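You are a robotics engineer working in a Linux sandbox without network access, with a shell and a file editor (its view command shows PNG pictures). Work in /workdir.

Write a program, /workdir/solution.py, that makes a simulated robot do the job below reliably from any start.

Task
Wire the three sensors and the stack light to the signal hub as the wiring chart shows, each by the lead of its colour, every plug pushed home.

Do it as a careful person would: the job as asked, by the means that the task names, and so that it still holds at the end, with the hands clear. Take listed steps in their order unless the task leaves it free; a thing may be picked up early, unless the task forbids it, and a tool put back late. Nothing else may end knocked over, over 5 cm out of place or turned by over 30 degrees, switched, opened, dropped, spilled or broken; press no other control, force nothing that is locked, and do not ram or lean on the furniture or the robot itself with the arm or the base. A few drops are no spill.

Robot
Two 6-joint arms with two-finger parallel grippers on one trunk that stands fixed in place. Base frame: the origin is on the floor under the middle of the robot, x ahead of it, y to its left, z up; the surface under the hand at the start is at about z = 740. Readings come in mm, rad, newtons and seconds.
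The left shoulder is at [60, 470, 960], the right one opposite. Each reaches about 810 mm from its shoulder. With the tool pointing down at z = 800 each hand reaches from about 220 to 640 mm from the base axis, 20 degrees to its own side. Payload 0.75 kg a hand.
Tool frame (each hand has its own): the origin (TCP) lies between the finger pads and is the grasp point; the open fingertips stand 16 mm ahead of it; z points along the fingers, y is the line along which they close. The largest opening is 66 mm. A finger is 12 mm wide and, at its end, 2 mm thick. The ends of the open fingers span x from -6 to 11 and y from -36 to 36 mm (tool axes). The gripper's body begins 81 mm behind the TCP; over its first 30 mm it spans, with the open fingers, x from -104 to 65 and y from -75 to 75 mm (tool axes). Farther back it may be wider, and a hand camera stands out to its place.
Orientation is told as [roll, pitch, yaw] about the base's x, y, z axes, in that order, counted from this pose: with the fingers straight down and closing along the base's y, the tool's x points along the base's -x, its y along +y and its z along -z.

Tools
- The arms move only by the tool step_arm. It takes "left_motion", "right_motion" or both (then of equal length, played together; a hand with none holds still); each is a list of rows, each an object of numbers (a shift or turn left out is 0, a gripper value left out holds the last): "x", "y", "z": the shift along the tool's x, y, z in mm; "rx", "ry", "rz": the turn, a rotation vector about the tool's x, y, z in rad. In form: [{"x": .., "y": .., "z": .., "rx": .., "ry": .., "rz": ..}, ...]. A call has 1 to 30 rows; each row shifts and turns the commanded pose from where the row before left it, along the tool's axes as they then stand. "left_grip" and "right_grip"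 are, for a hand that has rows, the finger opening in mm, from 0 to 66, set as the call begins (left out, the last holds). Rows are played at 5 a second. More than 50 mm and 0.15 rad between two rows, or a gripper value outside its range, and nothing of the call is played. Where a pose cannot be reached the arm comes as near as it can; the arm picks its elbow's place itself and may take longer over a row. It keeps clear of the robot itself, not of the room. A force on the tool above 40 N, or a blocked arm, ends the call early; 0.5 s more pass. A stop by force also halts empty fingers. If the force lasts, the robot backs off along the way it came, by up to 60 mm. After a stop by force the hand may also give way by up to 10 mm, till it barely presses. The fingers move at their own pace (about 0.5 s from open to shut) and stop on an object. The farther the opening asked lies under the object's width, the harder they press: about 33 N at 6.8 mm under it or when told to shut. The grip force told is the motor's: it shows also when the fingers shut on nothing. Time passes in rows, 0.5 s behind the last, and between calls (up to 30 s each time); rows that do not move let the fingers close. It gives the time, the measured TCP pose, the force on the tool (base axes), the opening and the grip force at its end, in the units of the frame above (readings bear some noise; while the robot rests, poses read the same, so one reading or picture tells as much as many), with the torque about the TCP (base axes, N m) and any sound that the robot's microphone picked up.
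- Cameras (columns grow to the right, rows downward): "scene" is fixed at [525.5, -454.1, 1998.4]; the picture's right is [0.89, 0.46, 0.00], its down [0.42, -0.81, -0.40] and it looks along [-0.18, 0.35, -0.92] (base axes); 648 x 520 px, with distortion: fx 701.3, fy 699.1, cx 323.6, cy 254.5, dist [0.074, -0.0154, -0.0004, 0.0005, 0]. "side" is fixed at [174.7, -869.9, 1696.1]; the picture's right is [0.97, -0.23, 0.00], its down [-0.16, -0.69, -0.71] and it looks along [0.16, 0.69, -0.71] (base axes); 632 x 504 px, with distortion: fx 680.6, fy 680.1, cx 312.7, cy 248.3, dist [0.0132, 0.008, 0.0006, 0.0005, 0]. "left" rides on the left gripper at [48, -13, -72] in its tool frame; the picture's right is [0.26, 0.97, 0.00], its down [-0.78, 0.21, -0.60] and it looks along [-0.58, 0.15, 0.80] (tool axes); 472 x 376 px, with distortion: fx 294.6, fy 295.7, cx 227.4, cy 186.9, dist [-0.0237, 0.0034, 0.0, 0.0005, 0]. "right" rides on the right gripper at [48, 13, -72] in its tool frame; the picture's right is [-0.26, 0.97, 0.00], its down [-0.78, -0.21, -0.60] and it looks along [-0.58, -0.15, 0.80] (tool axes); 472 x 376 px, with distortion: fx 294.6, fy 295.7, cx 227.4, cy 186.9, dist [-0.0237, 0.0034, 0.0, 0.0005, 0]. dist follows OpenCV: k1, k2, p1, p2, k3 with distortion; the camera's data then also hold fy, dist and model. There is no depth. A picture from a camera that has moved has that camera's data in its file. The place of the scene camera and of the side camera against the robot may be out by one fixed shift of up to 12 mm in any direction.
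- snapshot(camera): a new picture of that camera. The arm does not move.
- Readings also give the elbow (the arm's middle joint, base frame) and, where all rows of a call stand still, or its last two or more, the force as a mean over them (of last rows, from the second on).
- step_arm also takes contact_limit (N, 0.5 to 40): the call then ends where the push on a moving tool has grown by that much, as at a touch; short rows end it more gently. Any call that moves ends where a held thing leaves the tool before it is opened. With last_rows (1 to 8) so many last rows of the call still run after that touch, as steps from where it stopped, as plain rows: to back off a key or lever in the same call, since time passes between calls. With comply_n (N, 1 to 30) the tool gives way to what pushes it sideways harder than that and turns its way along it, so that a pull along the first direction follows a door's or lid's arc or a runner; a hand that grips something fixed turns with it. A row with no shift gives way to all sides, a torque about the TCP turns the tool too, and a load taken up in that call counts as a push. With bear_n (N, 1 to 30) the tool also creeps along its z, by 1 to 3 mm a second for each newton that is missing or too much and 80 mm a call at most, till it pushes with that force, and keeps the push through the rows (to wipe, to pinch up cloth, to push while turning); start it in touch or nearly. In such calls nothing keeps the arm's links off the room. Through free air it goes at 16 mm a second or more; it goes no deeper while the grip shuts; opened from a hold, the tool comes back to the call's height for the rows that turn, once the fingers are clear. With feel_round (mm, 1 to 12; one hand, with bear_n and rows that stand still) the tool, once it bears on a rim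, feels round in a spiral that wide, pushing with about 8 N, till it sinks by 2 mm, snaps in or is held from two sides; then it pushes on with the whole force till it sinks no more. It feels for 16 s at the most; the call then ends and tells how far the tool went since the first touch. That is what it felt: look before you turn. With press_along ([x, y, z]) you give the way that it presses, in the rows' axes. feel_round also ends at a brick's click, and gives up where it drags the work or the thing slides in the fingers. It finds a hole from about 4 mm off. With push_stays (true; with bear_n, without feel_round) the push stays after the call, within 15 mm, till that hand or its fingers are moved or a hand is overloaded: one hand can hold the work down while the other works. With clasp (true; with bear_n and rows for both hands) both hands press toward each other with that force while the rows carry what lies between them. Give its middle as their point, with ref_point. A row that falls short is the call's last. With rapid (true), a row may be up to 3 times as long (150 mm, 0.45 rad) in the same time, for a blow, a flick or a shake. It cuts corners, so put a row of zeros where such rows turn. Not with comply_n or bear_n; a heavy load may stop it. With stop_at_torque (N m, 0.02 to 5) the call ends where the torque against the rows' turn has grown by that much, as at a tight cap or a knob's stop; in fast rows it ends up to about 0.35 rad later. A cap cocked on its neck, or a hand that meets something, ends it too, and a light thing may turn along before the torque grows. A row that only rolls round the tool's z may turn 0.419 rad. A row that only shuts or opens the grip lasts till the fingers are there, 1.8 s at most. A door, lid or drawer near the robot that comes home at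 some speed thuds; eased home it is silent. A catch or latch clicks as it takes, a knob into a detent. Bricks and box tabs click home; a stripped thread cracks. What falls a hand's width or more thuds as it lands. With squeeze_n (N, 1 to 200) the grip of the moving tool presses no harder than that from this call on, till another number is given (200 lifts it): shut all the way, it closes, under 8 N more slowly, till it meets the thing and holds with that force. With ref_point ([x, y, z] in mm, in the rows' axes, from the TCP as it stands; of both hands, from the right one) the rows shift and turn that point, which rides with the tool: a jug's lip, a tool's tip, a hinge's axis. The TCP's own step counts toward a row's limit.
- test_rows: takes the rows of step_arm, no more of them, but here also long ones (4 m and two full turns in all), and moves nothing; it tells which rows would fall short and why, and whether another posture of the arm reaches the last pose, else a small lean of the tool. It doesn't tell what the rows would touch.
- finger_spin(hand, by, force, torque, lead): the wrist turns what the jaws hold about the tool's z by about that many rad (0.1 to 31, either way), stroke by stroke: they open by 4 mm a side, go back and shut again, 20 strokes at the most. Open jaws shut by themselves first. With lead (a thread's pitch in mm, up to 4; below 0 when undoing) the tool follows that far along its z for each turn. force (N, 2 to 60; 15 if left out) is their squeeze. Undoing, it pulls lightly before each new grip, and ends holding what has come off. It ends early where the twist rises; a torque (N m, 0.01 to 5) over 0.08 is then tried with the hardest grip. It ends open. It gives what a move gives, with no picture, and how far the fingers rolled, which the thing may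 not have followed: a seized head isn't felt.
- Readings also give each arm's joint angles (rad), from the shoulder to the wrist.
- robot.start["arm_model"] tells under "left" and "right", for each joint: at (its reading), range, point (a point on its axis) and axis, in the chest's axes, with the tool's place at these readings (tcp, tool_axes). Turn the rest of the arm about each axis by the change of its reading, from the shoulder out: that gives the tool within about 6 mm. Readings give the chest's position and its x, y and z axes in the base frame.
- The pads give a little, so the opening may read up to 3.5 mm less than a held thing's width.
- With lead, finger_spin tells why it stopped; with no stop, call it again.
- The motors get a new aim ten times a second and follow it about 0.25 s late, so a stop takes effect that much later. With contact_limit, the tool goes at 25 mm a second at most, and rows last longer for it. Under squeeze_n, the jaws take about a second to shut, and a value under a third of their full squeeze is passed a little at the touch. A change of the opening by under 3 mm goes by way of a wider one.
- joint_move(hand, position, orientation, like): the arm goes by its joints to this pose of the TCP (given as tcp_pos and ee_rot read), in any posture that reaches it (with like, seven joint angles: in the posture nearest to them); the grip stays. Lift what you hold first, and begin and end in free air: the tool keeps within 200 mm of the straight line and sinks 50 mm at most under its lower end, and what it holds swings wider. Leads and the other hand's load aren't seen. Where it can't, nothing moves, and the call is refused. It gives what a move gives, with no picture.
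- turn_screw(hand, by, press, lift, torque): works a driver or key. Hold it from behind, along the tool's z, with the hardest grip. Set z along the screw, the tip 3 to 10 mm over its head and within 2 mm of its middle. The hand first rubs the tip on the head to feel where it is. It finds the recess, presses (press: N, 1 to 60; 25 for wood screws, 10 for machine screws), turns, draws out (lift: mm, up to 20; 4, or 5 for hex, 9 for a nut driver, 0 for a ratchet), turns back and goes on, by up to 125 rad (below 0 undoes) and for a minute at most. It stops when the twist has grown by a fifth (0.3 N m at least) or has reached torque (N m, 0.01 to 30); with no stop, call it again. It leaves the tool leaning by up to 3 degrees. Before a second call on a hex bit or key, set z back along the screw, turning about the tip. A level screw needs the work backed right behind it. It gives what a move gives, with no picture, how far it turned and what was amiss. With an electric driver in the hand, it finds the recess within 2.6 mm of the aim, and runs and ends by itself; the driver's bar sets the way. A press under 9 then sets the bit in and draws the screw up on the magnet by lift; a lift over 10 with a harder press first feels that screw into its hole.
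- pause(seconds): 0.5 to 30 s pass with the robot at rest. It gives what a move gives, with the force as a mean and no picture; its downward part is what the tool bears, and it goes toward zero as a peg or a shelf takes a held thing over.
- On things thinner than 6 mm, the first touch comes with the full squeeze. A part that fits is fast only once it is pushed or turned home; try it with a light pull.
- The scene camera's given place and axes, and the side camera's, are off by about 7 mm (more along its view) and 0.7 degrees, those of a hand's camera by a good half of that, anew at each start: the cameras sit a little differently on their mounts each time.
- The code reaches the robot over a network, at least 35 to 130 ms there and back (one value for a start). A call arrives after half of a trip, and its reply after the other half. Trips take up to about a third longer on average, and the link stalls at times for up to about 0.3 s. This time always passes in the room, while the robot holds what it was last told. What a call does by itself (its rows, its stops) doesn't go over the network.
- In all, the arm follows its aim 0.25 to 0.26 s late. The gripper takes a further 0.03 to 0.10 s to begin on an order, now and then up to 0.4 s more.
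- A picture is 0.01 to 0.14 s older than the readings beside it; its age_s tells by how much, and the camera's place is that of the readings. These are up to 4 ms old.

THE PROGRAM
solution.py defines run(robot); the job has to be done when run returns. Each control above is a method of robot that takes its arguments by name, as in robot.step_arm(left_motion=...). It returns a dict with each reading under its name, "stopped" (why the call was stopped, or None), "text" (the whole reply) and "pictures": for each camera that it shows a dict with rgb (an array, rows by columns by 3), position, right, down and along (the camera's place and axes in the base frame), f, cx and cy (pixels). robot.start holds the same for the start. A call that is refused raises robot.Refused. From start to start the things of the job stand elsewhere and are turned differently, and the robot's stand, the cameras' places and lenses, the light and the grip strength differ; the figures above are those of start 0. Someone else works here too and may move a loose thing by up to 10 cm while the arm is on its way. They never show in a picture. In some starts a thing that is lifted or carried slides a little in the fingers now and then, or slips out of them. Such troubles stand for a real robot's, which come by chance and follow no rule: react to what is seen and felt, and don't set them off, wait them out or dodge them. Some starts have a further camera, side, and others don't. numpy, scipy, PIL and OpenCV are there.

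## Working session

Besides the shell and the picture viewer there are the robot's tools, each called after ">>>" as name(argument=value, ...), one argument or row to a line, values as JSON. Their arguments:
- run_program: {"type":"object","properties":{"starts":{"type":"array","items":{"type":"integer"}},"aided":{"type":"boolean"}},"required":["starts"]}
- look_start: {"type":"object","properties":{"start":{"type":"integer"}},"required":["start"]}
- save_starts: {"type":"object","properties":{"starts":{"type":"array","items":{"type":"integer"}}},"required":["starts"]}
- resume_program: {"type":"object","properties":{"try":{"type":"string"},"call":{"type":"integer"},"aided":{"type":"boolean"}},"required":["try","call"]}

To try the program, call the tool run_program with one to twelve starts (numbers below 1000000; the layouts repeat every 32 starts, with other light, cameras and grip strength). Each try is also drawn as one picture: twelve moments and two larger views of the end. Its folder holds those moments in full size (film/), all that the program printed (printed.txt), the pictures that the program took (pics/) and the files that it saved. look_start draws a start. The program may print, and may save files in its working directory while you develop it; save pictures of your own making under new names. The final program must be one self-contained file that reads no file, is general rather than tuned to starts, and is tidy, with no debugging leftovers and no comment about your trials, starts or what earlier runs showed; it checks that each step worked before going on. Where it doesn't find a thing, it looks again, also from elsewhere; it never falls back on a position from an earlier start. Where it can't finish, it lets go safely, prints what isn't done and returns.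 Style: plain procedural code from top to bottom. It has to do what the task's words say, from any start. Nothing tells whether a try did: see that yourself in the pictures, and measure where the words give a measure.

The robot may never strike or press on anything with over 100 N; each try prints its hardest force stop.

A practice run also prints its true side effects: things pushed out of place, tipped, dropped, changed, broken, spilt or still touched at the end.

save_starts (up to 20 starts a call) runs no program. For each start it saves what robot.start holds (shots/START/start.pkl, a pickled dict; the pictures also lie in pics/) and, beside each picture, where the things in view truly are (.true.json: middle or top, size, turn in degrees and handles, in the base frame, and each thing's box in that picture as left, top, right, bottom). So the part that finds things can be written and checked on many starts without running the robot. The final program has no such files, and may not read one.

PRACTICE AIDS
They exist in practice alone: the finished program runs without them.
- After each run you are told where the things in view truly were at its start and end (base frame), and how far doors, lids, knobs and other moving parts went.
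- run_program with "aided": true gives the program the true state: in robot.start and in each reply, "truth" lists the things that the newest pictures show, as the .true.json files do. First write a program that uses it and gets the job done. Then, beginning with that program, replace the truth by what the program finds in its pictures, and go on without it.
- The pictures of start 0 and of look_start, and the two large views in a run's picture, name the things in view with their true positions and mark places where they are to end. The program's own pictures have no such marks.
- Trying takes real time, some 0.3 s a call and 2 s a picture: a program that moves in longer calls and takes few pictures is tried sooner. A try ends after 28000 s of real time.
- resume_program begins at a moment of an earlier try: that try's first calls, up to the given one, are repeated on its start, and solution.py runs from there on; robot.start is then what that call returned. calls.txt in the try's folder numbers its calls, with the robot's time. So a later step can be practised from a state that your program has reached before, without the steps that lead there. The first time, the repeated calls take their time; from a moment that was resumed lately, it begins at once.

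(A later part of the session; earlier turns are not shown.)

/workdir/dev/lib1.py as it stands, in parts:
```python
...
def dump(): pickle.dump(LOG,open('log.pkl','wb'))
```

View /workdir/v/a.png

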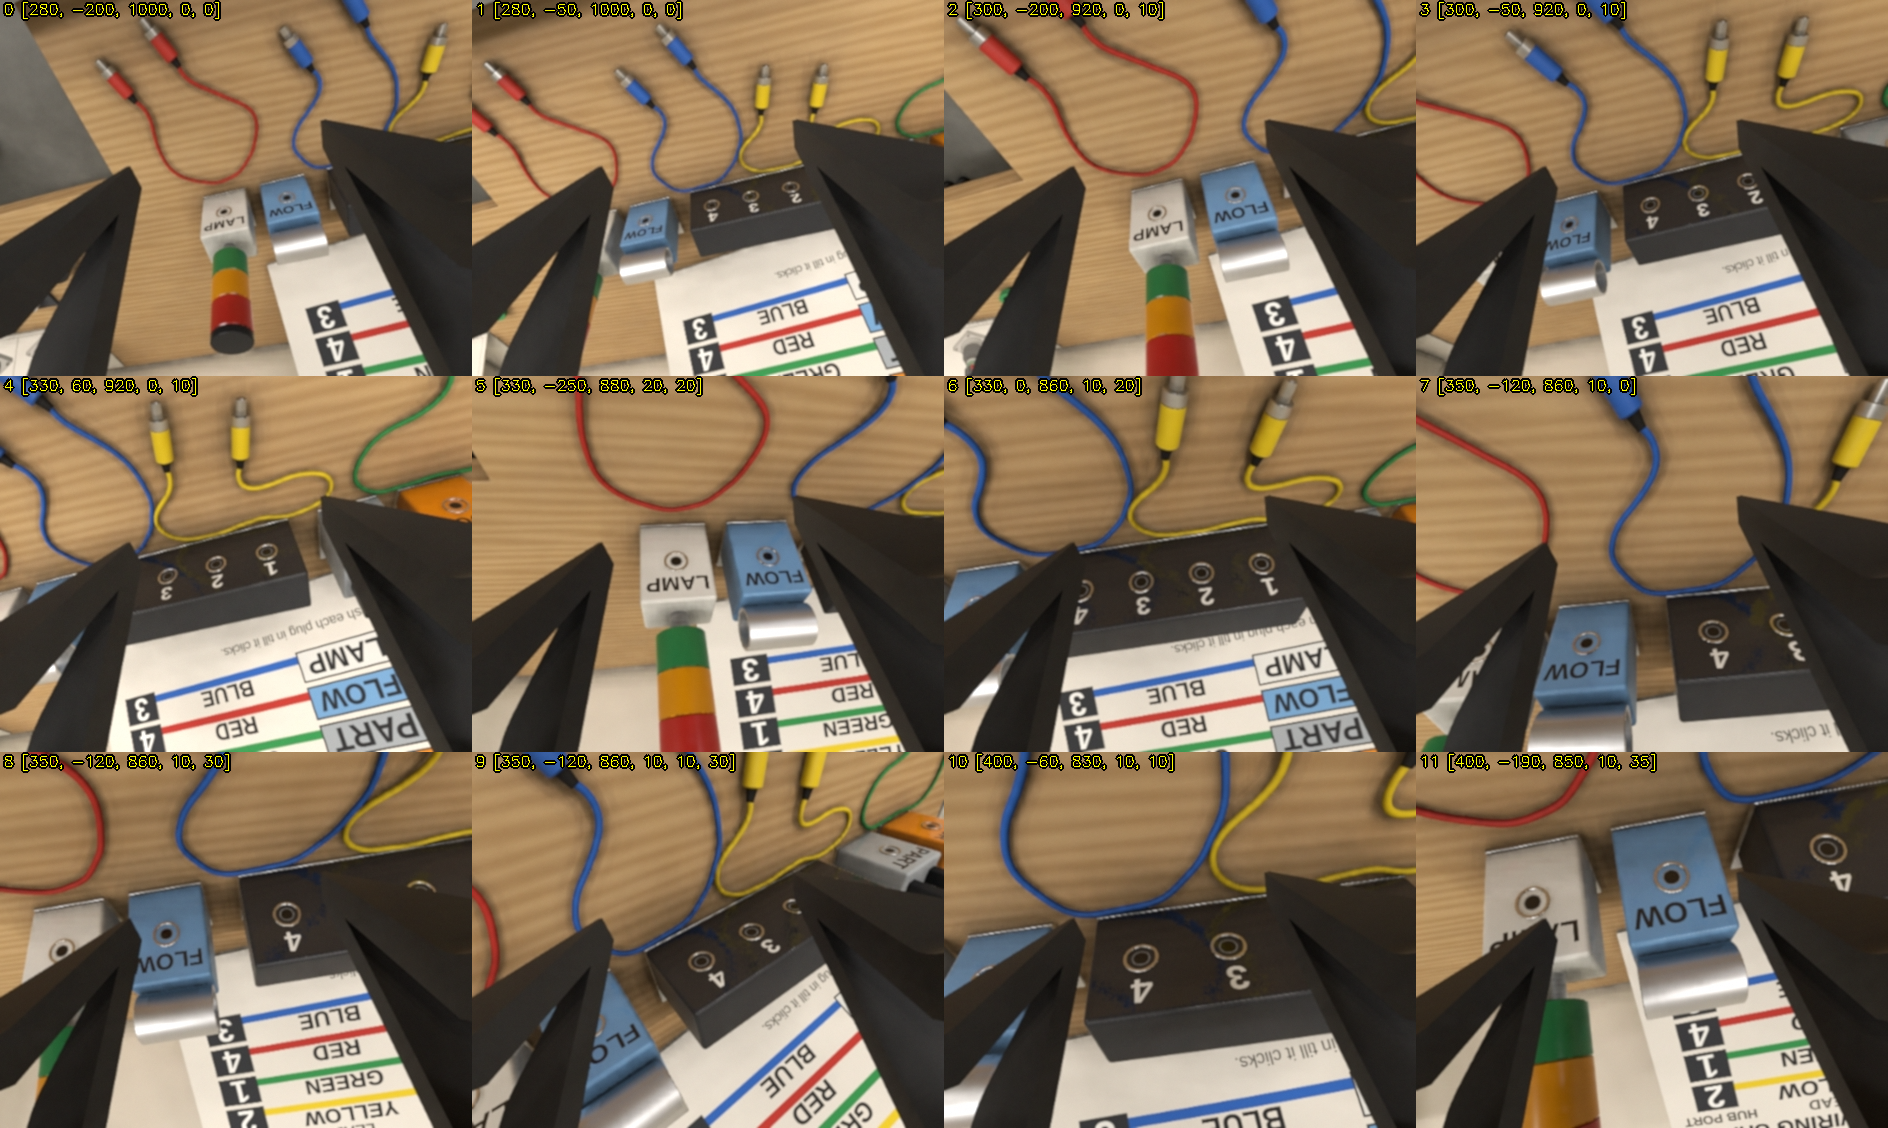

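View /workdir/v/b.png

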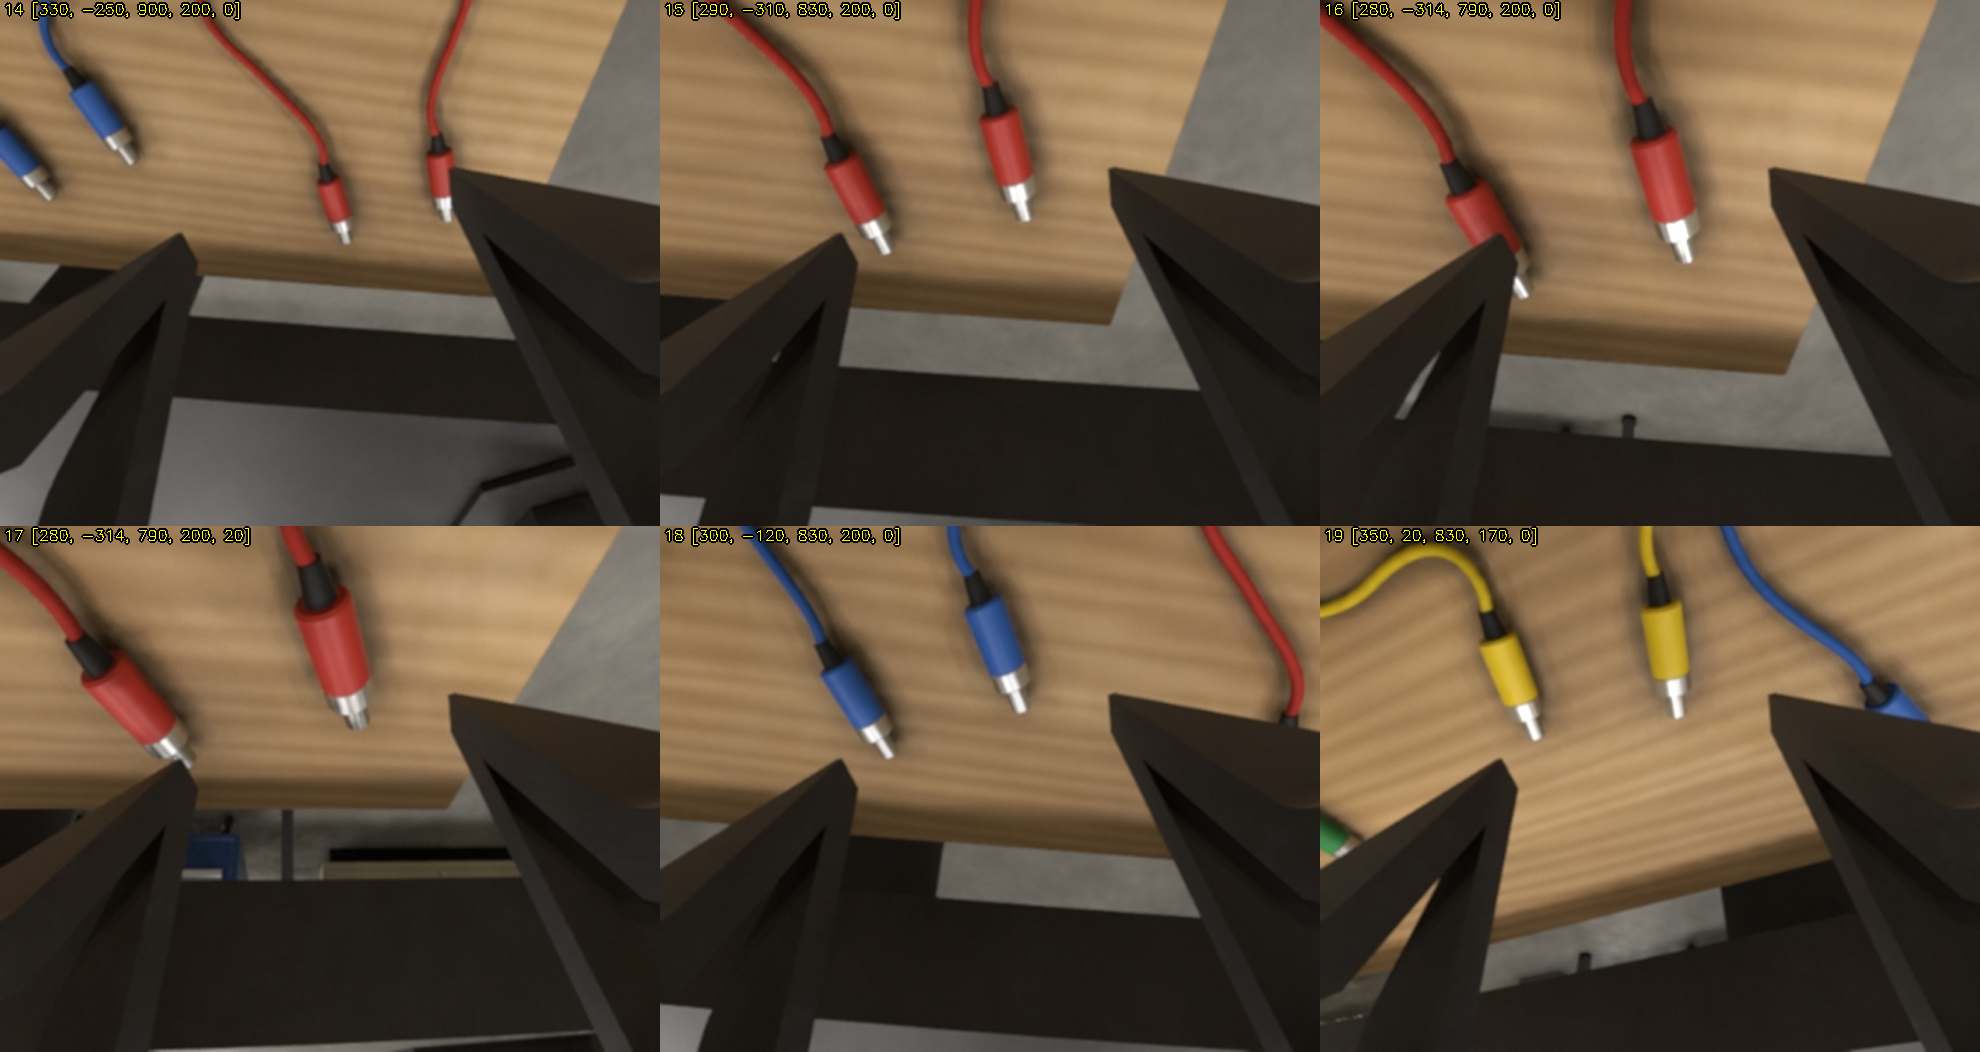

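```bash
cd /workdir; cat > cam.py <<'E'
import numpy as np, cv2, pickle, json
from scipy.spatial.transform import Rotation as Rot
np.set_printoptions(precision=2,suppress=True,linewidth=160)
def axes(p):
    A=np.array([p['right'],p['down'],p['along']],float).T
    u,s,v=np.linalg.svd(A); return u@v
def proj(p,X,C=None,A=None):
    C=p['position'] if C is None else C; A=axes(p) if A is None else A
    Y=(np.asarray(X,float)-C)@A; x=Y[...,0]/Y[...,2]; y=Y[...,1]/Y[...,2]
    k1,k2,p1,p2,k3=p['dist']; r=x*x+y*y; g=1+k1*r+k2*r*r+k3*r**3
    return np.stack([p['f']*(x*g+2*p1*x*y+p2*(r+2*x*x))+p['cx'],p['fy']*(y*g+p1*(r+2*y*y)+2*p2*x*y)+p['cy']],-1)
def rays(p,uv,A=None):
    K=np.array([[p['f'],0,p['cx']],[0,p['fy'],p['cy']],[0,0,1]])
    n=cv2.undistortPoints(np.asarray(uv,float).reshape(-1,1,2),K,np.array(p['dist'],float)).reshape(-1,2)
    return np.c_[n,np.ones(len(n))]@(axes(p) if A is None else A).T
def on_z(p,uv,z):
    d=rays(p,uv); return p['position']+d*((z-p['position'][2])/d[:,2:])
def start(s): return pickle.load(open(f'shots/{s}/start.pkl','rb'))
def truth(s,c='scene'): return json.load(open(f'shots/{s}/pics/000_{c}.true.json'))['things']
def grid(p,O,U,V,ur,vr,res,C=None,A=None):
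    u=np.arange(ur[0],ur[1],res*np.sign(ur[1]-ur[0]));v=np.arange(vr[0],vr[1],res*np.sign(vr[1]-vr[0]))
    X=np.array(O)+u[None,:,None]*np.array(U)+v[:,None,None]*np.array(V)
    m=proj(p,X,C,A).astype(np.float32)
    return cv2.remap(p['rgb'],m[...,0],m[...,1],cv2.INTER_CUBIC)[:,:,::-1].copy()
def zoom(im,x0,y0,x1,y1,s,step=20):
    z=cv2.resize(im[y0:y1,x0:x1],None,fx=s,fy=s,interpolation=cv2.INTER_CUBIC)
    for x in range(-(-x0//step)*step,x1,step):
        X=int((x-x0+.5)*s);cv2.line(z,(X,0),(X,8),(0,255,255));cv2.putText(z,str(x),(X-12,22),0,.4,(0,255,255))
    for y in range(-(-y0//step)*step,y1,step):
        Y=int((y-y0+.5)*s);cv2.line(z,(0,Y),(8,Y),(0,255,255));cv2.putText(z,str(y),(10,Y+4),0,.4,(0,255,255))
    return z
E
python3 - <<'E'
from cam import *
p=start(2)['pictures']['scene']
cv2.imwrite('v/a.png',zoom(p['rgb'][:,:,::-1],110,100,430,400,5))
E
```

```text
(no output)
```

View /workdir/v/a.png

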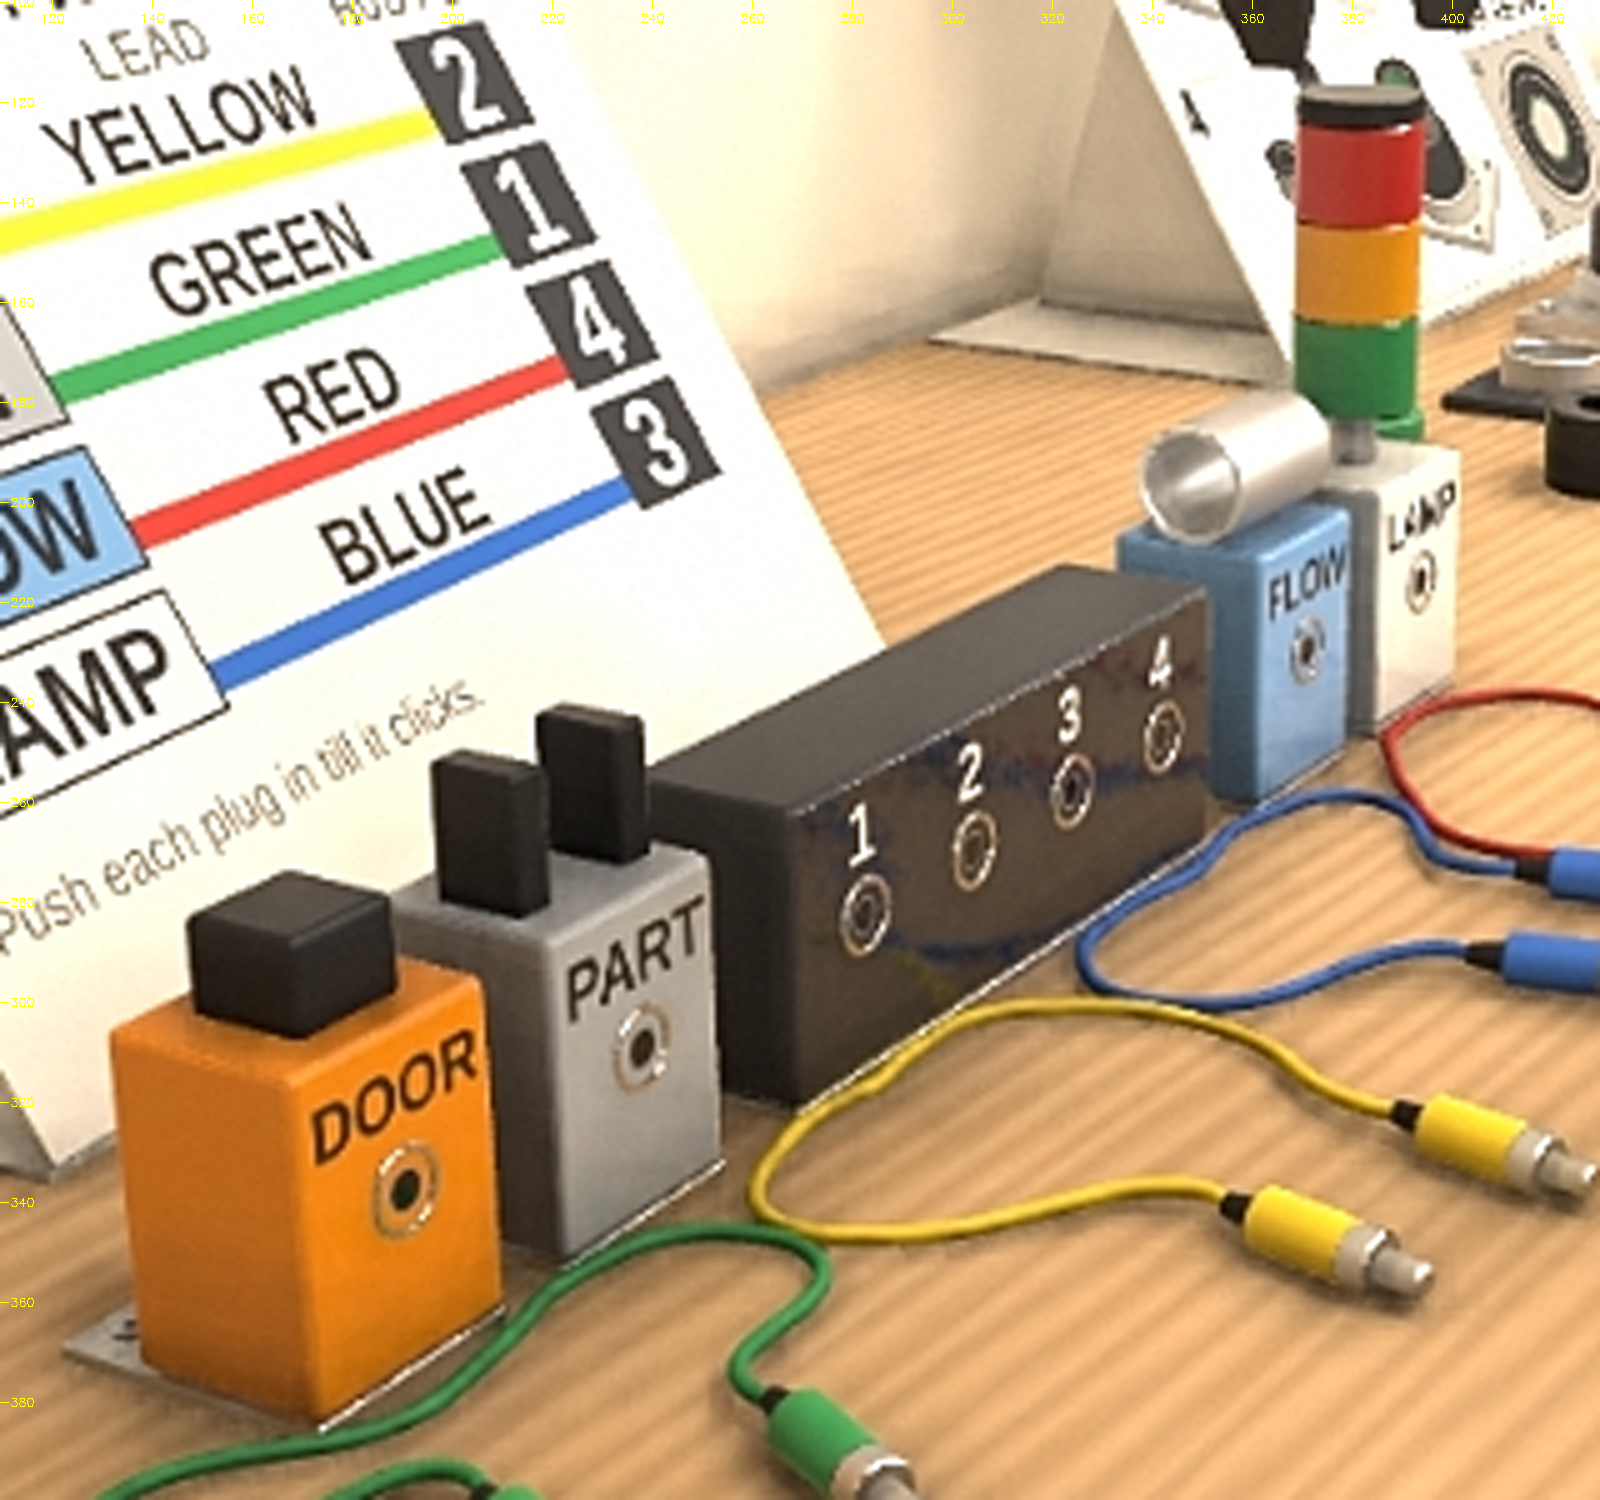

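```bash
cd /workdir; python3 - <<'E'
from cam import *
p=start(2)['pictures']['scene']
q=np.array([[320,1430],[505,1308],[568,1266],[724,1165],[800,1112],[1205,848],[1255,812],[1350,752]])/5+[109.5,99.5]
X=on_z(p,q,741);print(X)
U=X[0]-X[5];U/=np.linalg.norm(U);O=(X[4]+X[5])/2;O[2]=740;print(O,U)
im=grid(p,O,U,[0,0,1],(240,-240),(200,-10),.25)
for u in range(-240,240,20):
    x=(240-u)*4;cv2.line(im,(x,im.shape[0]-40),(x,im.shape[0]-25),(0,0,0));cv2.putText(im,str(u),(x-12,im.shape[0]-10),0,.4,(0,0,0))
for v in range(0,200,10):
    y=(200-v)*4;cv2.line(im,(0,y),(10,y),(0,0,0));cv2.putText(im,str(v),(12,y+4),0,.4,(0,0,0))
cv2.imwrite('v/a.png',im)
E
```

```text
[[ 540.66  176.37  741.  ]
 [ 542.04  111.99  741.  ]
 [ 542.72   87.68  741.  ]
 [ 543.51   23.25  741.  ]
 [ 545.31  -13.26  741.  ]
 [ 549.38 -245.24  741.  ]
 [ 551.56 -283.71  741.  ]
 [ 552.04 -355.06  741.  ]]
[ 547.34 -129.25  740.  ] [-0.02  1.    0.  ]
```

View /workdir/v/a.png

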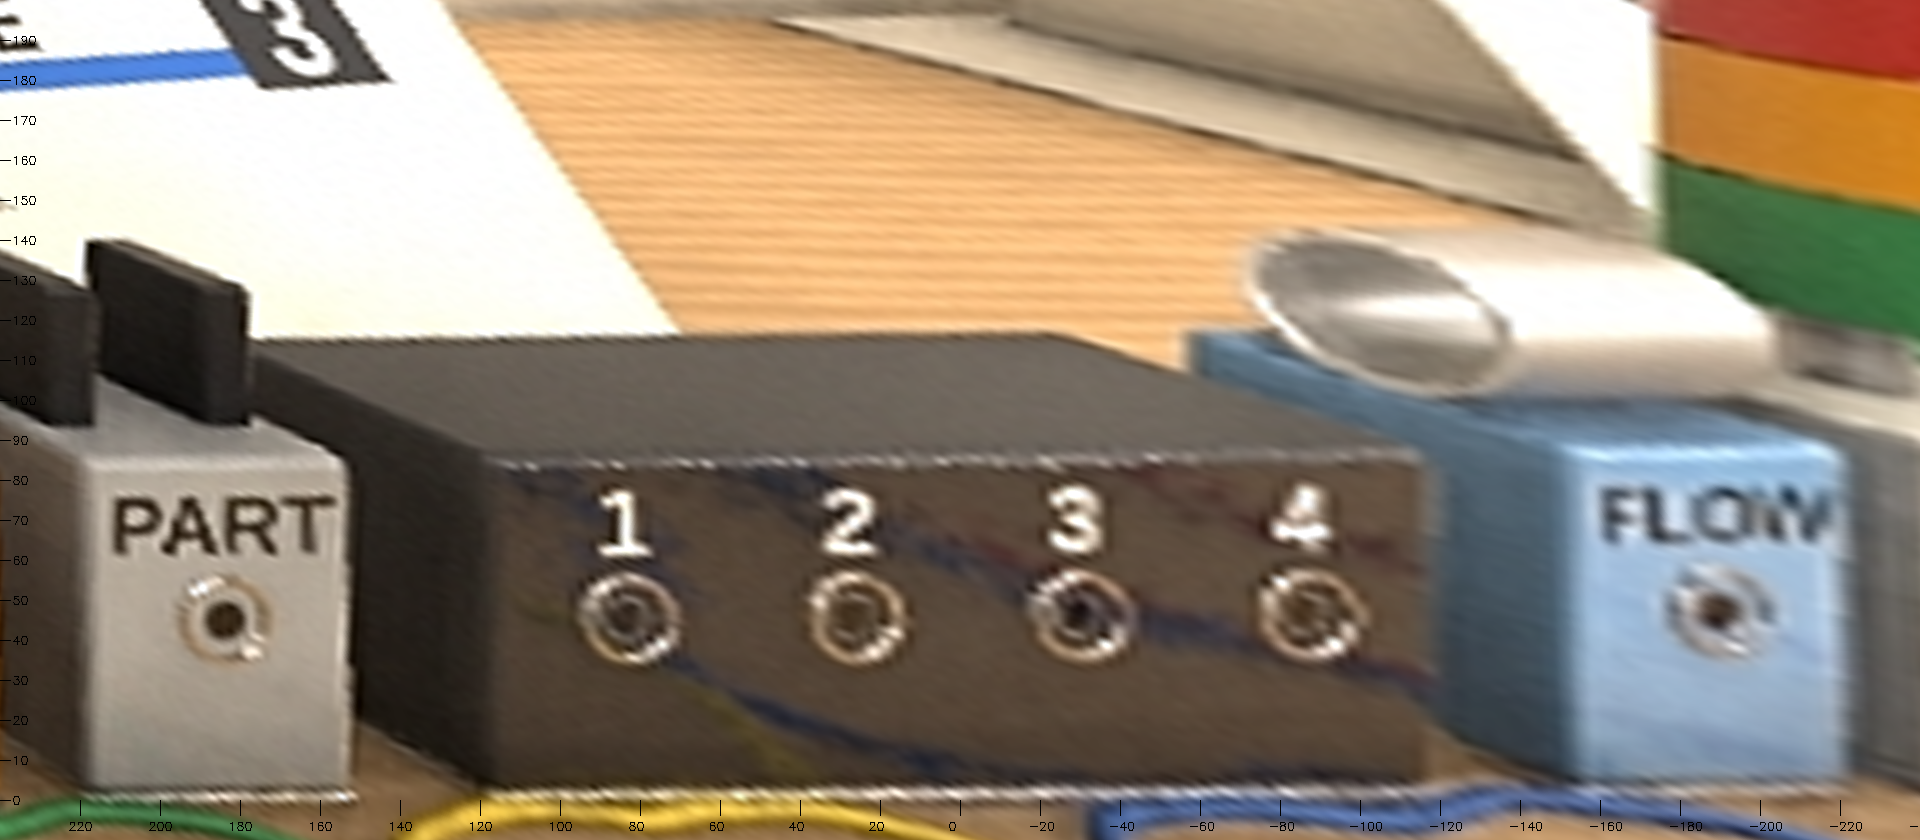

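```bash
cd /workdir; cat > ba0.py <<'E'
from cam import *
from scipy.optimize import least_squares
from scipy.sparse import lil_matrix
L=pickle.load(open('runs/004_start0/log.pkl','rb'))
P=[l[2] for l in L]
# finger masks
fm={}
for h in('left','right'):
    ims=np.array([l[2]['rgb'].astype(float).mean(2) for l in L if l[1]==h])
    fm[h]=cv2.dilate((ims.max(0)<75).astype(np.uint8),np.ones((13,13)))
    cv2.imwrite(f'v/fm_{h}.png',np.clip(ims.max(0),0,255).astype(np.uint8))
sift=cv2.SIFT_create(contrastThreshold=0.012)
F=[]
for l in L:
    g=cv2.cvtColor(l[2]['rgb'],cv2.COLOR_RGB2GRAY)
    m=None if l[1] not in fm else (1-fm[l[1]])
    k,d=sift.detectAndCompute(g,m); d=np.sqrt(d/d.sum(1,keepdims=True))
    F.append((np.array([x.pt for x in k])-0.25,d))
bf=cv2.BFMatcher()
par={}
def find(a):
    while par.setdefault(a,a)!=a:a=par[a]
    return a
for i in range(len(L)):
  for j in range(i):
    m=[a for a,b in bf.knnMatch(F[i][1],F[j][1],k=2) if a.distance<.75*b.distance]
    if len(m)<10:continue
    a=np.array([x.queryIdx for x in m]);b=np.array([x.trainIdx for x in m])
    ra=rays(P[i],F[i][0][a]);rb=rays(P[j],F[j][0][b]);ra/=np.linalg.norm(ra,axis=1,keepdims=True);rb/=np.linalg.norm(rb,axis=1,keepdims=True)
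    # gate by the prior
    t=np.linspace(80,700,40)[:,None,None]; Y=P[i]['position']+t*ra-P[j]['position']; Y/=np.linalg.norm(Y,axis=2,keepdims=True)
    ok=np.degrees(np.arccos(np.clip((Y*rb).sum(2).max(0),-1,1)))<6
    a,b=a[ok],b[ok]
    if len(a)<10:continue
    na=rays(P[i],F[i][0][a],np.eye(3))[:,:2];nb=rays(P[j],F[j][0][b],np.eye(3))[:,:2]
    E,inl=cv2.findEssentialMat(na,nb,np.eye(3),cv2.RANSAC,.999,1./300)
    if inl is None or inl.sum()<10:continue
    for x,y in zip(a[inl[:,0]>0],b[inl[:,0]>0]): par[find((i,x))]=find((j,y))
tr={}
for k in list(par):tr.setdefault(find(k),[]).append(k)
tr=[t for t in tr.values() if len(t)>=3 and len({i for i,_ in t})==len(t)]
print(len(tr),np.bincount([i for t in tr for i,_ in t],minlength=len(L)))
X=[];obs=[]
for t in tr:
    A=np.zeros((3,3));b=np.zeros(3)
    for i,k in t:
        d=rays(P[i],F[i][0][k])[0];d/=np.linalg.norm(d);M=np.eye(3)-np.outer(d,d);A+=M;b+=M@P[i]['position']
    x=np.linalg.solve(A+1e-4*np.eye(3),b+1e-4*np.array([450,0,760]))
    if not(150<x[0]<900 and 680<x[2]<1050):continue
    for i,k in t:obs.append((i,len(X),*F[i][0][k]))
    X.append(x)
obs=np.array(obs);X=np.array(X);n=len(L)
ci=obs[:,0].astype(int);xi=obs[:,1].astype(int)
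nrm=np.array([rays(P[i],u,np.eye(3))[0,:2] for i,u in zip(ci,obs[:,2:])]);f=np.array([P[i]['f'] for i in ci])
A0=np.array([axes(p) for p in P]);C0=np.array([p['position'] for p in P])
sig=np.array([[10]*3+[.05]*3 if l[1] in fm else [5]*3+[.008]*3 for l in L])
def res(v):
    c=v[:6*n].reshape(n,6);Xs=v[6*n:].reshape(-1,3)
    A=Rot.from_rotvec(c[:,3:]).as_matrix()@A0
    Y=np.einsum('ni,nij->nj',Xs[xi]-(C0+c[:,:3])[ci],A[ci])
    return np.r_[((Y[:,:2]/Y[:,2:]-nrm)*f[:,None]).ravel(),(c/sig).ravel()*.5]
v=np.r_[np.zeros(6*n),X.ravel()]
import scipy.sparse as sp, scipy.sparse.linalg as sl
m=len(obs)
for it,sc in enumerate([10]*4+[4]*4+[1.5]*6+[.6]*12):
    r=res(v);rows=[];cols=[];vals=[]
    for k in range(9):
        d=np.zeros_like(v);e=1e-6 if 3<=k<6 else 1e-3
        if k<6:d[k:6*n:6]=e;col=6*ci+k
        else:d[6*n+k-6::3]=e;col=6*n+3*xi+k-6
        J=(res(v+d)-r)/e
        rows+=[np.arange(2*m)];cols+=[np.repeat(col,2)];vals+=[J[:2*m]]
    rows+=[2*m+np.arange(6*n)];cols+=[np.arange(6*n)];vals+=[.5/sig.ravel()]
    J=sp.csr_matrix((np.concatenate(vals),(np.concatenate(rows),np.concatenate(cols))))
    e=np.linalg.norm(r[:2*m].reshape(-1,2),axis=1);w=np.r_[np.repeat(1/(1+(e/sc)**2),2),np.ones(6*n)]
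    H=J.T@sp.diags(w)@J;v=v-sl.spsolve((H+sp.eye(len(v))*1e-4).tocsc(),J.T@(w*r))
print(np.median(e))
c=v[:6*n].reshape(n,6)
for i,l in enumerate(L):print(i,l[1],l[0],(e[ci==i]<1).sum(),c[i,:3],np.degrees(c[i,3:]),'cam',np.degrees(A0[i].T@c[i,3:]))
pickle.dump((C0+c[:,:3],Rot.from_rotvec(c[:,3:]).as_matrix()@A0,v[6*n:].reshape(-1,3)),open('ba0.pkl','wb'))
E
time python3 ba0.py
```

```text
891 [132 204 127 218 279 130 224  97 151 196  74  69 113  42  24  20  19  11   6   3  79  46 185 331 175 302 275 194 234  80 162  90  89   9  10   7   7   2]
0.21666384335458785
0 right [280, -200, 1000, 0, 0] 116 [-6.77  1.69  3.93] [ 1.76  0.52 -0.4 ] cam [0.96 1.04 1.24]
1 right [280, -50, 1000, 0, 0] 172 [-7.79  2.24  2.99] [ 1.47  0.91 -0.19] cam [1.25 0.84 0.86]
2 right [300, -200, 920, 0, 10] 112 [-5.75  2.51  2.03] [ 1.56  0.45 -0.86] cam [0.8  0.33 1.62]
3 right [300, -50, 920, 0, 10] 194 [-6.95  2.33  1.94] [ 1.44  0.95 -0.54] cam [1.25 0.37 1.25]
4 right [330, 60, 920, 0, 10] 250 [-8.09 -0.56  1.59] [1.49 1.04 0.22] cam [1.39 0.92 0.74]
5 right [330, -250, 880, 20, 20] 122 [-4.37  0.14  0.83] [ 1.49 -0.02 -1.16] cam [-0.27 -0.1   1.87]
6 right [330, 0, 860, 10, 20] 203 [-6.77  0.58  0.71] [ 1.4   1.02 -0.61] cam [1.05 0.15 1.5 ]
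7 right [350, -120, 860, 10, 0] 80 [-5.61  1.21  2.3 ] [ 1.54  0.27 -0.91] cam [0.41 0.68 1.62]
8 right [350, -120, 860, 10, 30] 137 [-5.64  0.81 -0.51] [ 1.36  0.71 -1.06] cam [ 0.67 -0.48  1.67]
9 right [350, -120, 860, 10, 10, 30] 173 [-2.21  1.33  3.65] [ 1.14 -0.37 -1.59] cam [-1.04  0.17  1.69]
10 right [400, -60, 830, 10, 10] 63 [-5.71  0.82  1.37] [ 1.66  0.48 -0.78] cam [0.58 0.53 1.73]
11 right [400, -190, 850, 10, 35] 63 [-3.8   0.32 -1.2 ] [ 1.29  0.36 -1.2 ] cam [ 0.24 -0.73  1.62]
12 right [330, -190, 950, 90, 0] 78 [-4.88 -5.99  1.11] [ 1.95 -0.09 -0.54] cam [-1.91  0.03  0.67]
13 right [330, -150, 950, 180, 0] 27 [-5.66 -2.16  3.66] [ 1.8  -1.21 -0.77] cam [ 0.71 -2.11 -0.61]
14 right [330, -250, 900, 200, 0] 17 [-4.69 -3.27  3.18] [ 2.06 -2.05 -1.42] cam [ 2.21 -2.36 -0.01]
15 right [290, -310, 830, 200, 0] 16 [ 5.35 -3.7  -3.2 ] [ 3.57 -0.05 -1.48] cam [ 0.37 -3.72 -0.98]
16 right [280, -314, 790, 200, 0] 15 [ 6.96  2.61 -0.45] [ 0.59  0.17 -1.19] cam [-0.1  -1.19  0.61]
17 right [280, -314, 790, 200, 20] 9 [ 7.34  6.76 -0.61] [-1.87  1.3  -1.29] cam [-1.58 -0.    2.09]
18 right [300, -120, 830, 200, 0] 5 [ 5.49  9.34 -0.78] [-0.85  0.98  0.77] cam [-1.06  1.07 -0.16]
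19 right [350, 20, 830, 170, 0] 2 [ -7.97 -33.77  -4.28] [-7.69  2.    0.09] cam [1.37 6.34 4.59]
20 side  70 [ 2.37  3.03 -5.63] [-0.28 -0.32  0.27] cam [-0.2   0.07 -0.46]
21 scene  21 [-1.11 -5.01  4.28] [-0.57 -0.09  0.35] cam [-0.54 -0.31 -0.25]
22 left [280, 200, 1000, 0, 0] 171 [ 3.77  2.57 -2.53] [-1.6   1.31  0.28] cam [ 1.67 -0.8  -0.95]
23 left [280, 50, 1000, 0, 0] 288 [ 6.94  3.12 -0.86] [-1.16  1.51 -0.08] cam [ 1.76 -0.62 -0.38]
24 left [300, 200, 920, 0, 10] 161 [ 5.32  2.49 -1.84] [-1.27  1.29  0.88] cam [ 1.54  0.03 -1.29]
25 left [300, 50, 920, 0, 10] 262 [ 7.85  2.81 -0.74] [-0.93  1.42  0.49] cam [ 1.58  0.03 -0.78]
26 left [330, -60, 920, 0, 10] 240 [9.7  3.2  0.85] [-0.91  1.51 -0.52] cam [ 1.71 -0.66 -0.05]
27 left [330, 250, 880, -20, 20] 184 [ 5.51  0.58 -2.76] [-1.08  0.79  1.25] cam [ 0.57  0.41 -1.7 ]
28 left [330, 0, 860, 10, 20] 212 [9.65 4.28 0.05] [-0.6   1.4   0.62] cam [ 1.46  0.64 -0.41]
29 left [350, 120, 860, 10, 0] 66 [ 7.77  2.66 -0.91] [-1.34  1.28  0.88] cam [ 1.73 -0.04 -1.09]
30 left [350, 120, 860, 10, 30] 145 [ 7.95  5.   -0.14] [-0.46  1.16  1.37] cam [ 1.09  1.38 -0.58]
31 left [380, 160, 830, 10, 10] 78 [ 7.42  4.06 -0.85] [-1.29  1.05  1.08] cam [ 1.43  0.33 -1.34]
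32 left [330, 190, 950, -90, 0] 64 [-0.01 -4.02 -4.22] [-1.65  1.5   0.56] cam [-1.21 -1.23 -1.52]
33 left [330, 150, 950, -180, 0] 7 [-2.13 -7.04 -4.49] [-0.11  1.8  -0.35] cam [-1.77 -0.49  0.05]
34 left [330, 250, 900, -170, 0] 8 [ 2.64  1.55 -1.88] [-1.26  2.17 -0.03] cam [-2.49  0.14  0.2 ]
35 left [320, 290, 830, -170, 0] 5 [-1.44 -0.16  1.41] [ 0.36  0.15 -0.41] cam [ 0.01 -0.56  0.1 ]
36 left [312, 295, 790, -170, 0] 4 [-5.15  3.81  4.49] [ 0.58 -1.77  0.36] cam [ 1.85  0.38 -0.13]
37 left [350, 50, 830, -190, 0] 1 [-3.59 -0.39  0.79] [-0.14  0.83 -0.24] cam [-0.84 -0.09  0.23]
real	0m13.748s
user	0m15.740s
sys	0m0.730s
```

```bash
cd /workdir; cat > kin.py <<'E'
from cam import *
R0=np.diag([-1.,1.,-1.])
def rot_of(rpy): return Rot.from_euler('xyz',rpy).as_matrix()@R0
J6=[0,1,3,4,5,6]
def fk(m,q):
    R=np.eye(3);t=np.zeros(3);ax=[];pt=[]
    for j in J6:
        a=np.array(m['axis'][j]);a=a/np.linalg.norm(a);p=np.array(m['point'][j])
        ax.append(R@a);pt.append(R@p+t+[0,0,960])
        Q=Rot.from_rotvec(a*(q[j]-m['at'][j])).as_matrix()
        t=t+R@(p-Q@p);R=R@Q
    return R@m['tcp']+t+[0,0,960],R@np.array(m['tool_axes']).T,np.array(ax),np.array(pt)
E
python3 - <<'E'
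from kin import *
from scipy.optimize import least_squares
L=pickle.load(open('runs/004_start0/log.pkl','rb'));C,A,X=pickle.load(open('ba0.pkl','rb'))
M=start(0)['arm_model']
idx=list(range(13))+list(range(22,33))
D=[]
for i in idx:
    l=L[i];h=l[1];r=l[3];P,R,ax,pt=fk(M[h],r[h+'_joint angles'])
    Rr=rot_of(r[h+'_ee_rot']);Pr=np.array(r[h+'_tcp_pos'])
    print(i,P-Pr,np.degrees(Rot.from_matrix(R@Rr.T).as_rotvec()),Rr.T@(l[2]['position']-Pr))
    # gravity torques
    ms=[(0.8,(pt[1]+pt[2])/2,2),(0.7,(pt[2]+pt[4])/2,4),(0.8,(pt[4]+P)/2-15*R[:,0],6)]
    tau=np.array([sum(m*9.81e-3*np.cross(c-pt[j],[0,0,-1])@ax[j] for m,c,k in ms if j<k) for j in range(6)])
    D.append((h,l[2]['position'],axes(l[2]),Rr,ax,pt,tau,C[i],A[i]))
def res(v,mode):
    out=[]
    for h,c,a,R,ax,pt,tau,Ct,At in D:
        u=v[7:][:24] if h=='left' else v[7:][24:]
        dq=u[:6]+(u[12:18]*tau if mode>0 else 0)+(u[18:24]*np.sign(tau)*(abs(tau)>1e-3) if mode>1 else 0)
        w=dq@ax+R@u[9:12]+v[3:6];t=dq@np.cross(ax,c-pt)+R@u[6:9]+v[:3]+np.cross(v[3:6],c-[450,0,780])+v[6]*(c-[450,0,780])
        out.append(np.r_[c+t-Ct,np.degrees(Rot.from_matrix(Rot.from_rotvec(w).as_matrix()@a@At.T).as_rotvec())*4])
    s=np.r_[[5]*3,[.01]*3,.01,np.tile(np.r_[[.02]*6,[3]*3,[.005]*3,[.02]*6,[.01]*6],2)]
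    return np.r_[np.ravel(out),v/s*.4]
for mode in(0,1,2):
    s=least_squares(res,np.zeros(55),args=(mode,),x_scale='jac');v=s.x;r=s.fun[:6*len(D)].reshape(-1,6)/[1,1,1,4,4,4]
    print(mode,'rms',r.std(0),'gauge',v[:3],np.degrees(v[3:6]),v[6])
    for u in(v[7:31],v[31:]):print(np.degrees(u[:6]),u[6:9],np.degrees(u[9:12]),np.degrees(u[12:18]),np.degrees(u[18:]))
    if mode==1:print(r)
E
```

```text
0 [0.13 0.16 0.05] [ 0.06 -0.08  0.09] [ 48.07  12.29 -72.76]
1 [-0.28 -0.05 -0.12] [-0.06  0.03  0.02] [ 47.93  12.55 -73.12]
2 [ 0.13 -0.34 -0.46] [-0.01  0.02 -0.04] [ 47.69  12.2  -72.86]
3 [-0.29  0.09  0.39] [-0.03 -0.04 -0.07] [ 47.86  12.68 -72.93]
4 [-0.2   0.13 -0.13] [-0.01 -0.01  0.01] [ 47.71  12.31 -72.77]
5 [ 0.02 -0.38 -0.11] [-0.07  0.06  0.01] [ 47.76  12.29 -73.25]
6 [-0.19 -0.06  0.2 ] [0.01 0.01 0.07] [ 47.75  12.26 -72.73]
7 [ 0.08  0.16 -0.21] [ 0.06 -0.02  0.01] [ 48.13  12.61 -72.78]
8 [-0.4   0.03 -0.37] [-0.06  0.08  0.  ] [ 47.68  12.49 -72.38]
9 [ 0.15 -0.65 -0.61] [-0.03  0.06 -0.09] [ 47.76  12.54 -72.74]
10 [-0.77 -0.07 -0.39] [-0.1   0.13 -0.01] [ 47.76  12.48 -73.02]
11 [ 0.27 -0.37 -0.22] [-0.04 -0.   -0.09] [ 47.36  12.21 -72.29]
12 [0.19 0.36 0.16] [ 0.05 -0.08  0.13] [ 48.73  12.19 -72.92]
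22 [0.1  0.2  0.03] [ 0.   -0.03 -0.07] [ 47.81 -13.35 -72.87]
23 [-0.19  0.12  0.01] [-0.02  0.02  0.04] [ 48.02 -13.2  -73.09]
24 [-0.01  0.32 -0.27] [0.03 0.06 0.04] [ 47.72 -12.91 -73.17]
25 [-0.22  0.05 -0.91] [ 0.07 -0.01  0.  ] [ 47.99 -13.25 -72.8 ]
26 [-0.06 -0.06  0.06] [-0.03 -0.05  0.03] [ 47.69 -13.23 -72.82]
27 [0.38 0.08 0.34] [-0.02 -0.15  0.  ] [ 47.65 -13.09 -72.91]
28 [ 0.23  0.21 -0.17] [ 0.06 -0.06  0.03] [ 47.79 -13.2  -72.62]
29 [-0.46 -0.21  0.22] [-0.04  0.04  0.02] [ 47.85 -12.99 -72.9 ]
30 [-0.01  0.27 -0.47] [-0.02  0.02  0.06] [ 47.86 -13.19 -72.72]
31 [-0.04 -0.08 -0.21] [ 0.02 -0.07 -0.  ] [ 47.71 -13.44 -72.74]
32 [-0.38  0.29 -0.53] [ 0.05  0.15 -0.05] [ 47.96 -12.38 -72.93]
0 rms [0.41 0.41 0.26 0.07 0.06 0.04] gauge [-1.49 -5.7  -1.19] [-0.24 -0.17 -0.08] 0.002573106468197521
[-1.3  -0.53  0.38  2.02  0.32 -1.26] [-5.55  1.99  3.4 ] [ 0.24 -0.14  0.08] [ 0. -0. -0.  0. -0. -0.] [ 0. -0.  0. -0.  0.  0.]
[-0.26 -0.03 -0.7   1.84 -0.57 -0.28] [4.66 2.07 0.82] [ 0.16  0.08 -0.03] [0. 0. 0. 0. 0. 0.] [0. 0. 0. 0. 0. 0.]
1 rms [0.39 0.41 0.23 0.06 0.06 0.04] gauge [-1.55 -5.74 -1.5 ] [-0.25 -0.14 -0.08] 0.0028297956483481156
[-1.3  -0.57 -0.05  2.    0.31 -1.27] [-5.58  1.95  3.2 ] [ 0.23 -0.15  0.08] [ 0.    0.    0.14  0.02  0.02 -0.05] [ 0. -0.  0.  0. -0. -0.]
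[-0.26 -0.08 -0.8   1.82 -0.57 -0.27] [4.59 2.14 0.82] [ 0.16  0.05 -0.03] [0.   0.   0.03 0.13 0.06 0.34] [0. 0. 0. 0. 0. 0.]
[[-0.59  0.21 -0.38 -0.03 -0.05 -0.02]
 [-0.19 -0.95  0.43  0.12  0.02  0.09]
 [-0.43 -0.18 -0.05  0.03 -0.02  0.  ]
 [-0.19 -0.29 -0.05  0.04 -0.    0.01]
 [ 0.63  1.    0.01 -0.05  0.03  0.02]
 [-0.42  0.16 -0.07 -0.04 -0.07 -0.03]
 [ 0.08  0.53 -0.46 -0.05 -0.04 -0.05]
 [ 0.03  0.14  0.02  0.07  0.02 -0.  ]
 [ 0.21  0.19 -0.27 -0.05 -0.01 -0.02]
 [ 0.15 -0.45  0.16  0.02 -0.01  0.03]
 [ 0.29  0.13  0.12 -0.08 -0.04  0.  ]
 [-0.15 -0.1   0.3   0.01 -0.   -0.02]
 [ 0.62  0.59  0.06 -0.13  0.1  -0.1 ]
 [-0.16  0.1  -0.04  0.01  0.03  0.  ]
 [ 0.09  0.18  0.21 -0.07  0.05  0.03]
 [-0.18 -0.07 -0.31  0.08 -0.08 -0.02]
 [ 0.16  0.02  0.12  0.01  0.08  0.01]
 [ 0.78 -0.45 -0.    0.05  0.1   0.1 ]
 [-0.08 -0.28  0.45  0.02 -0.04 -0.01]
 [-0.05 -0.44  0.24  0.04  0.12  0.03]
 [-0.85  0.58 -0.06 -0.12 -0.14 -0.03]
 [ 0.17 -0.16  0.05  0.03 -0.02 -0.06]
 [-0.43 -0.24 -0.22  0.1  -0.1   0.01]
 [ 0.53 -0.2  -0.26  0.03  0.07  0.03]]
2 rms [0.39 0.4  0.23 0.06 0.06 0.04] gauge [-1.54 -5.75 -1.54] [-0.26 -0.15 -0.09] 0.0028421055753158515
[-1.3  -0.46 -0.05  2.    0.31 -1.25] [-5.58  1.94  3.12] [ 0.23 -0.14  0.08] [ 0.    0.    0.15 -0.07  0.07 -0.  ] [ 0.   -0.11 -0.01  0.   -0.02 -0.04]
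[-0.26 -0.06 -0.66  1.82 -0.46 -0.28] [4.68 2.11 0.79] [ 0.17  0.08 -0.03] [-0.    0.    0.04  0.25  0.03  0.25] [-0.   -0.01 -0.17 -0.05 -0.12 -0.01]
```

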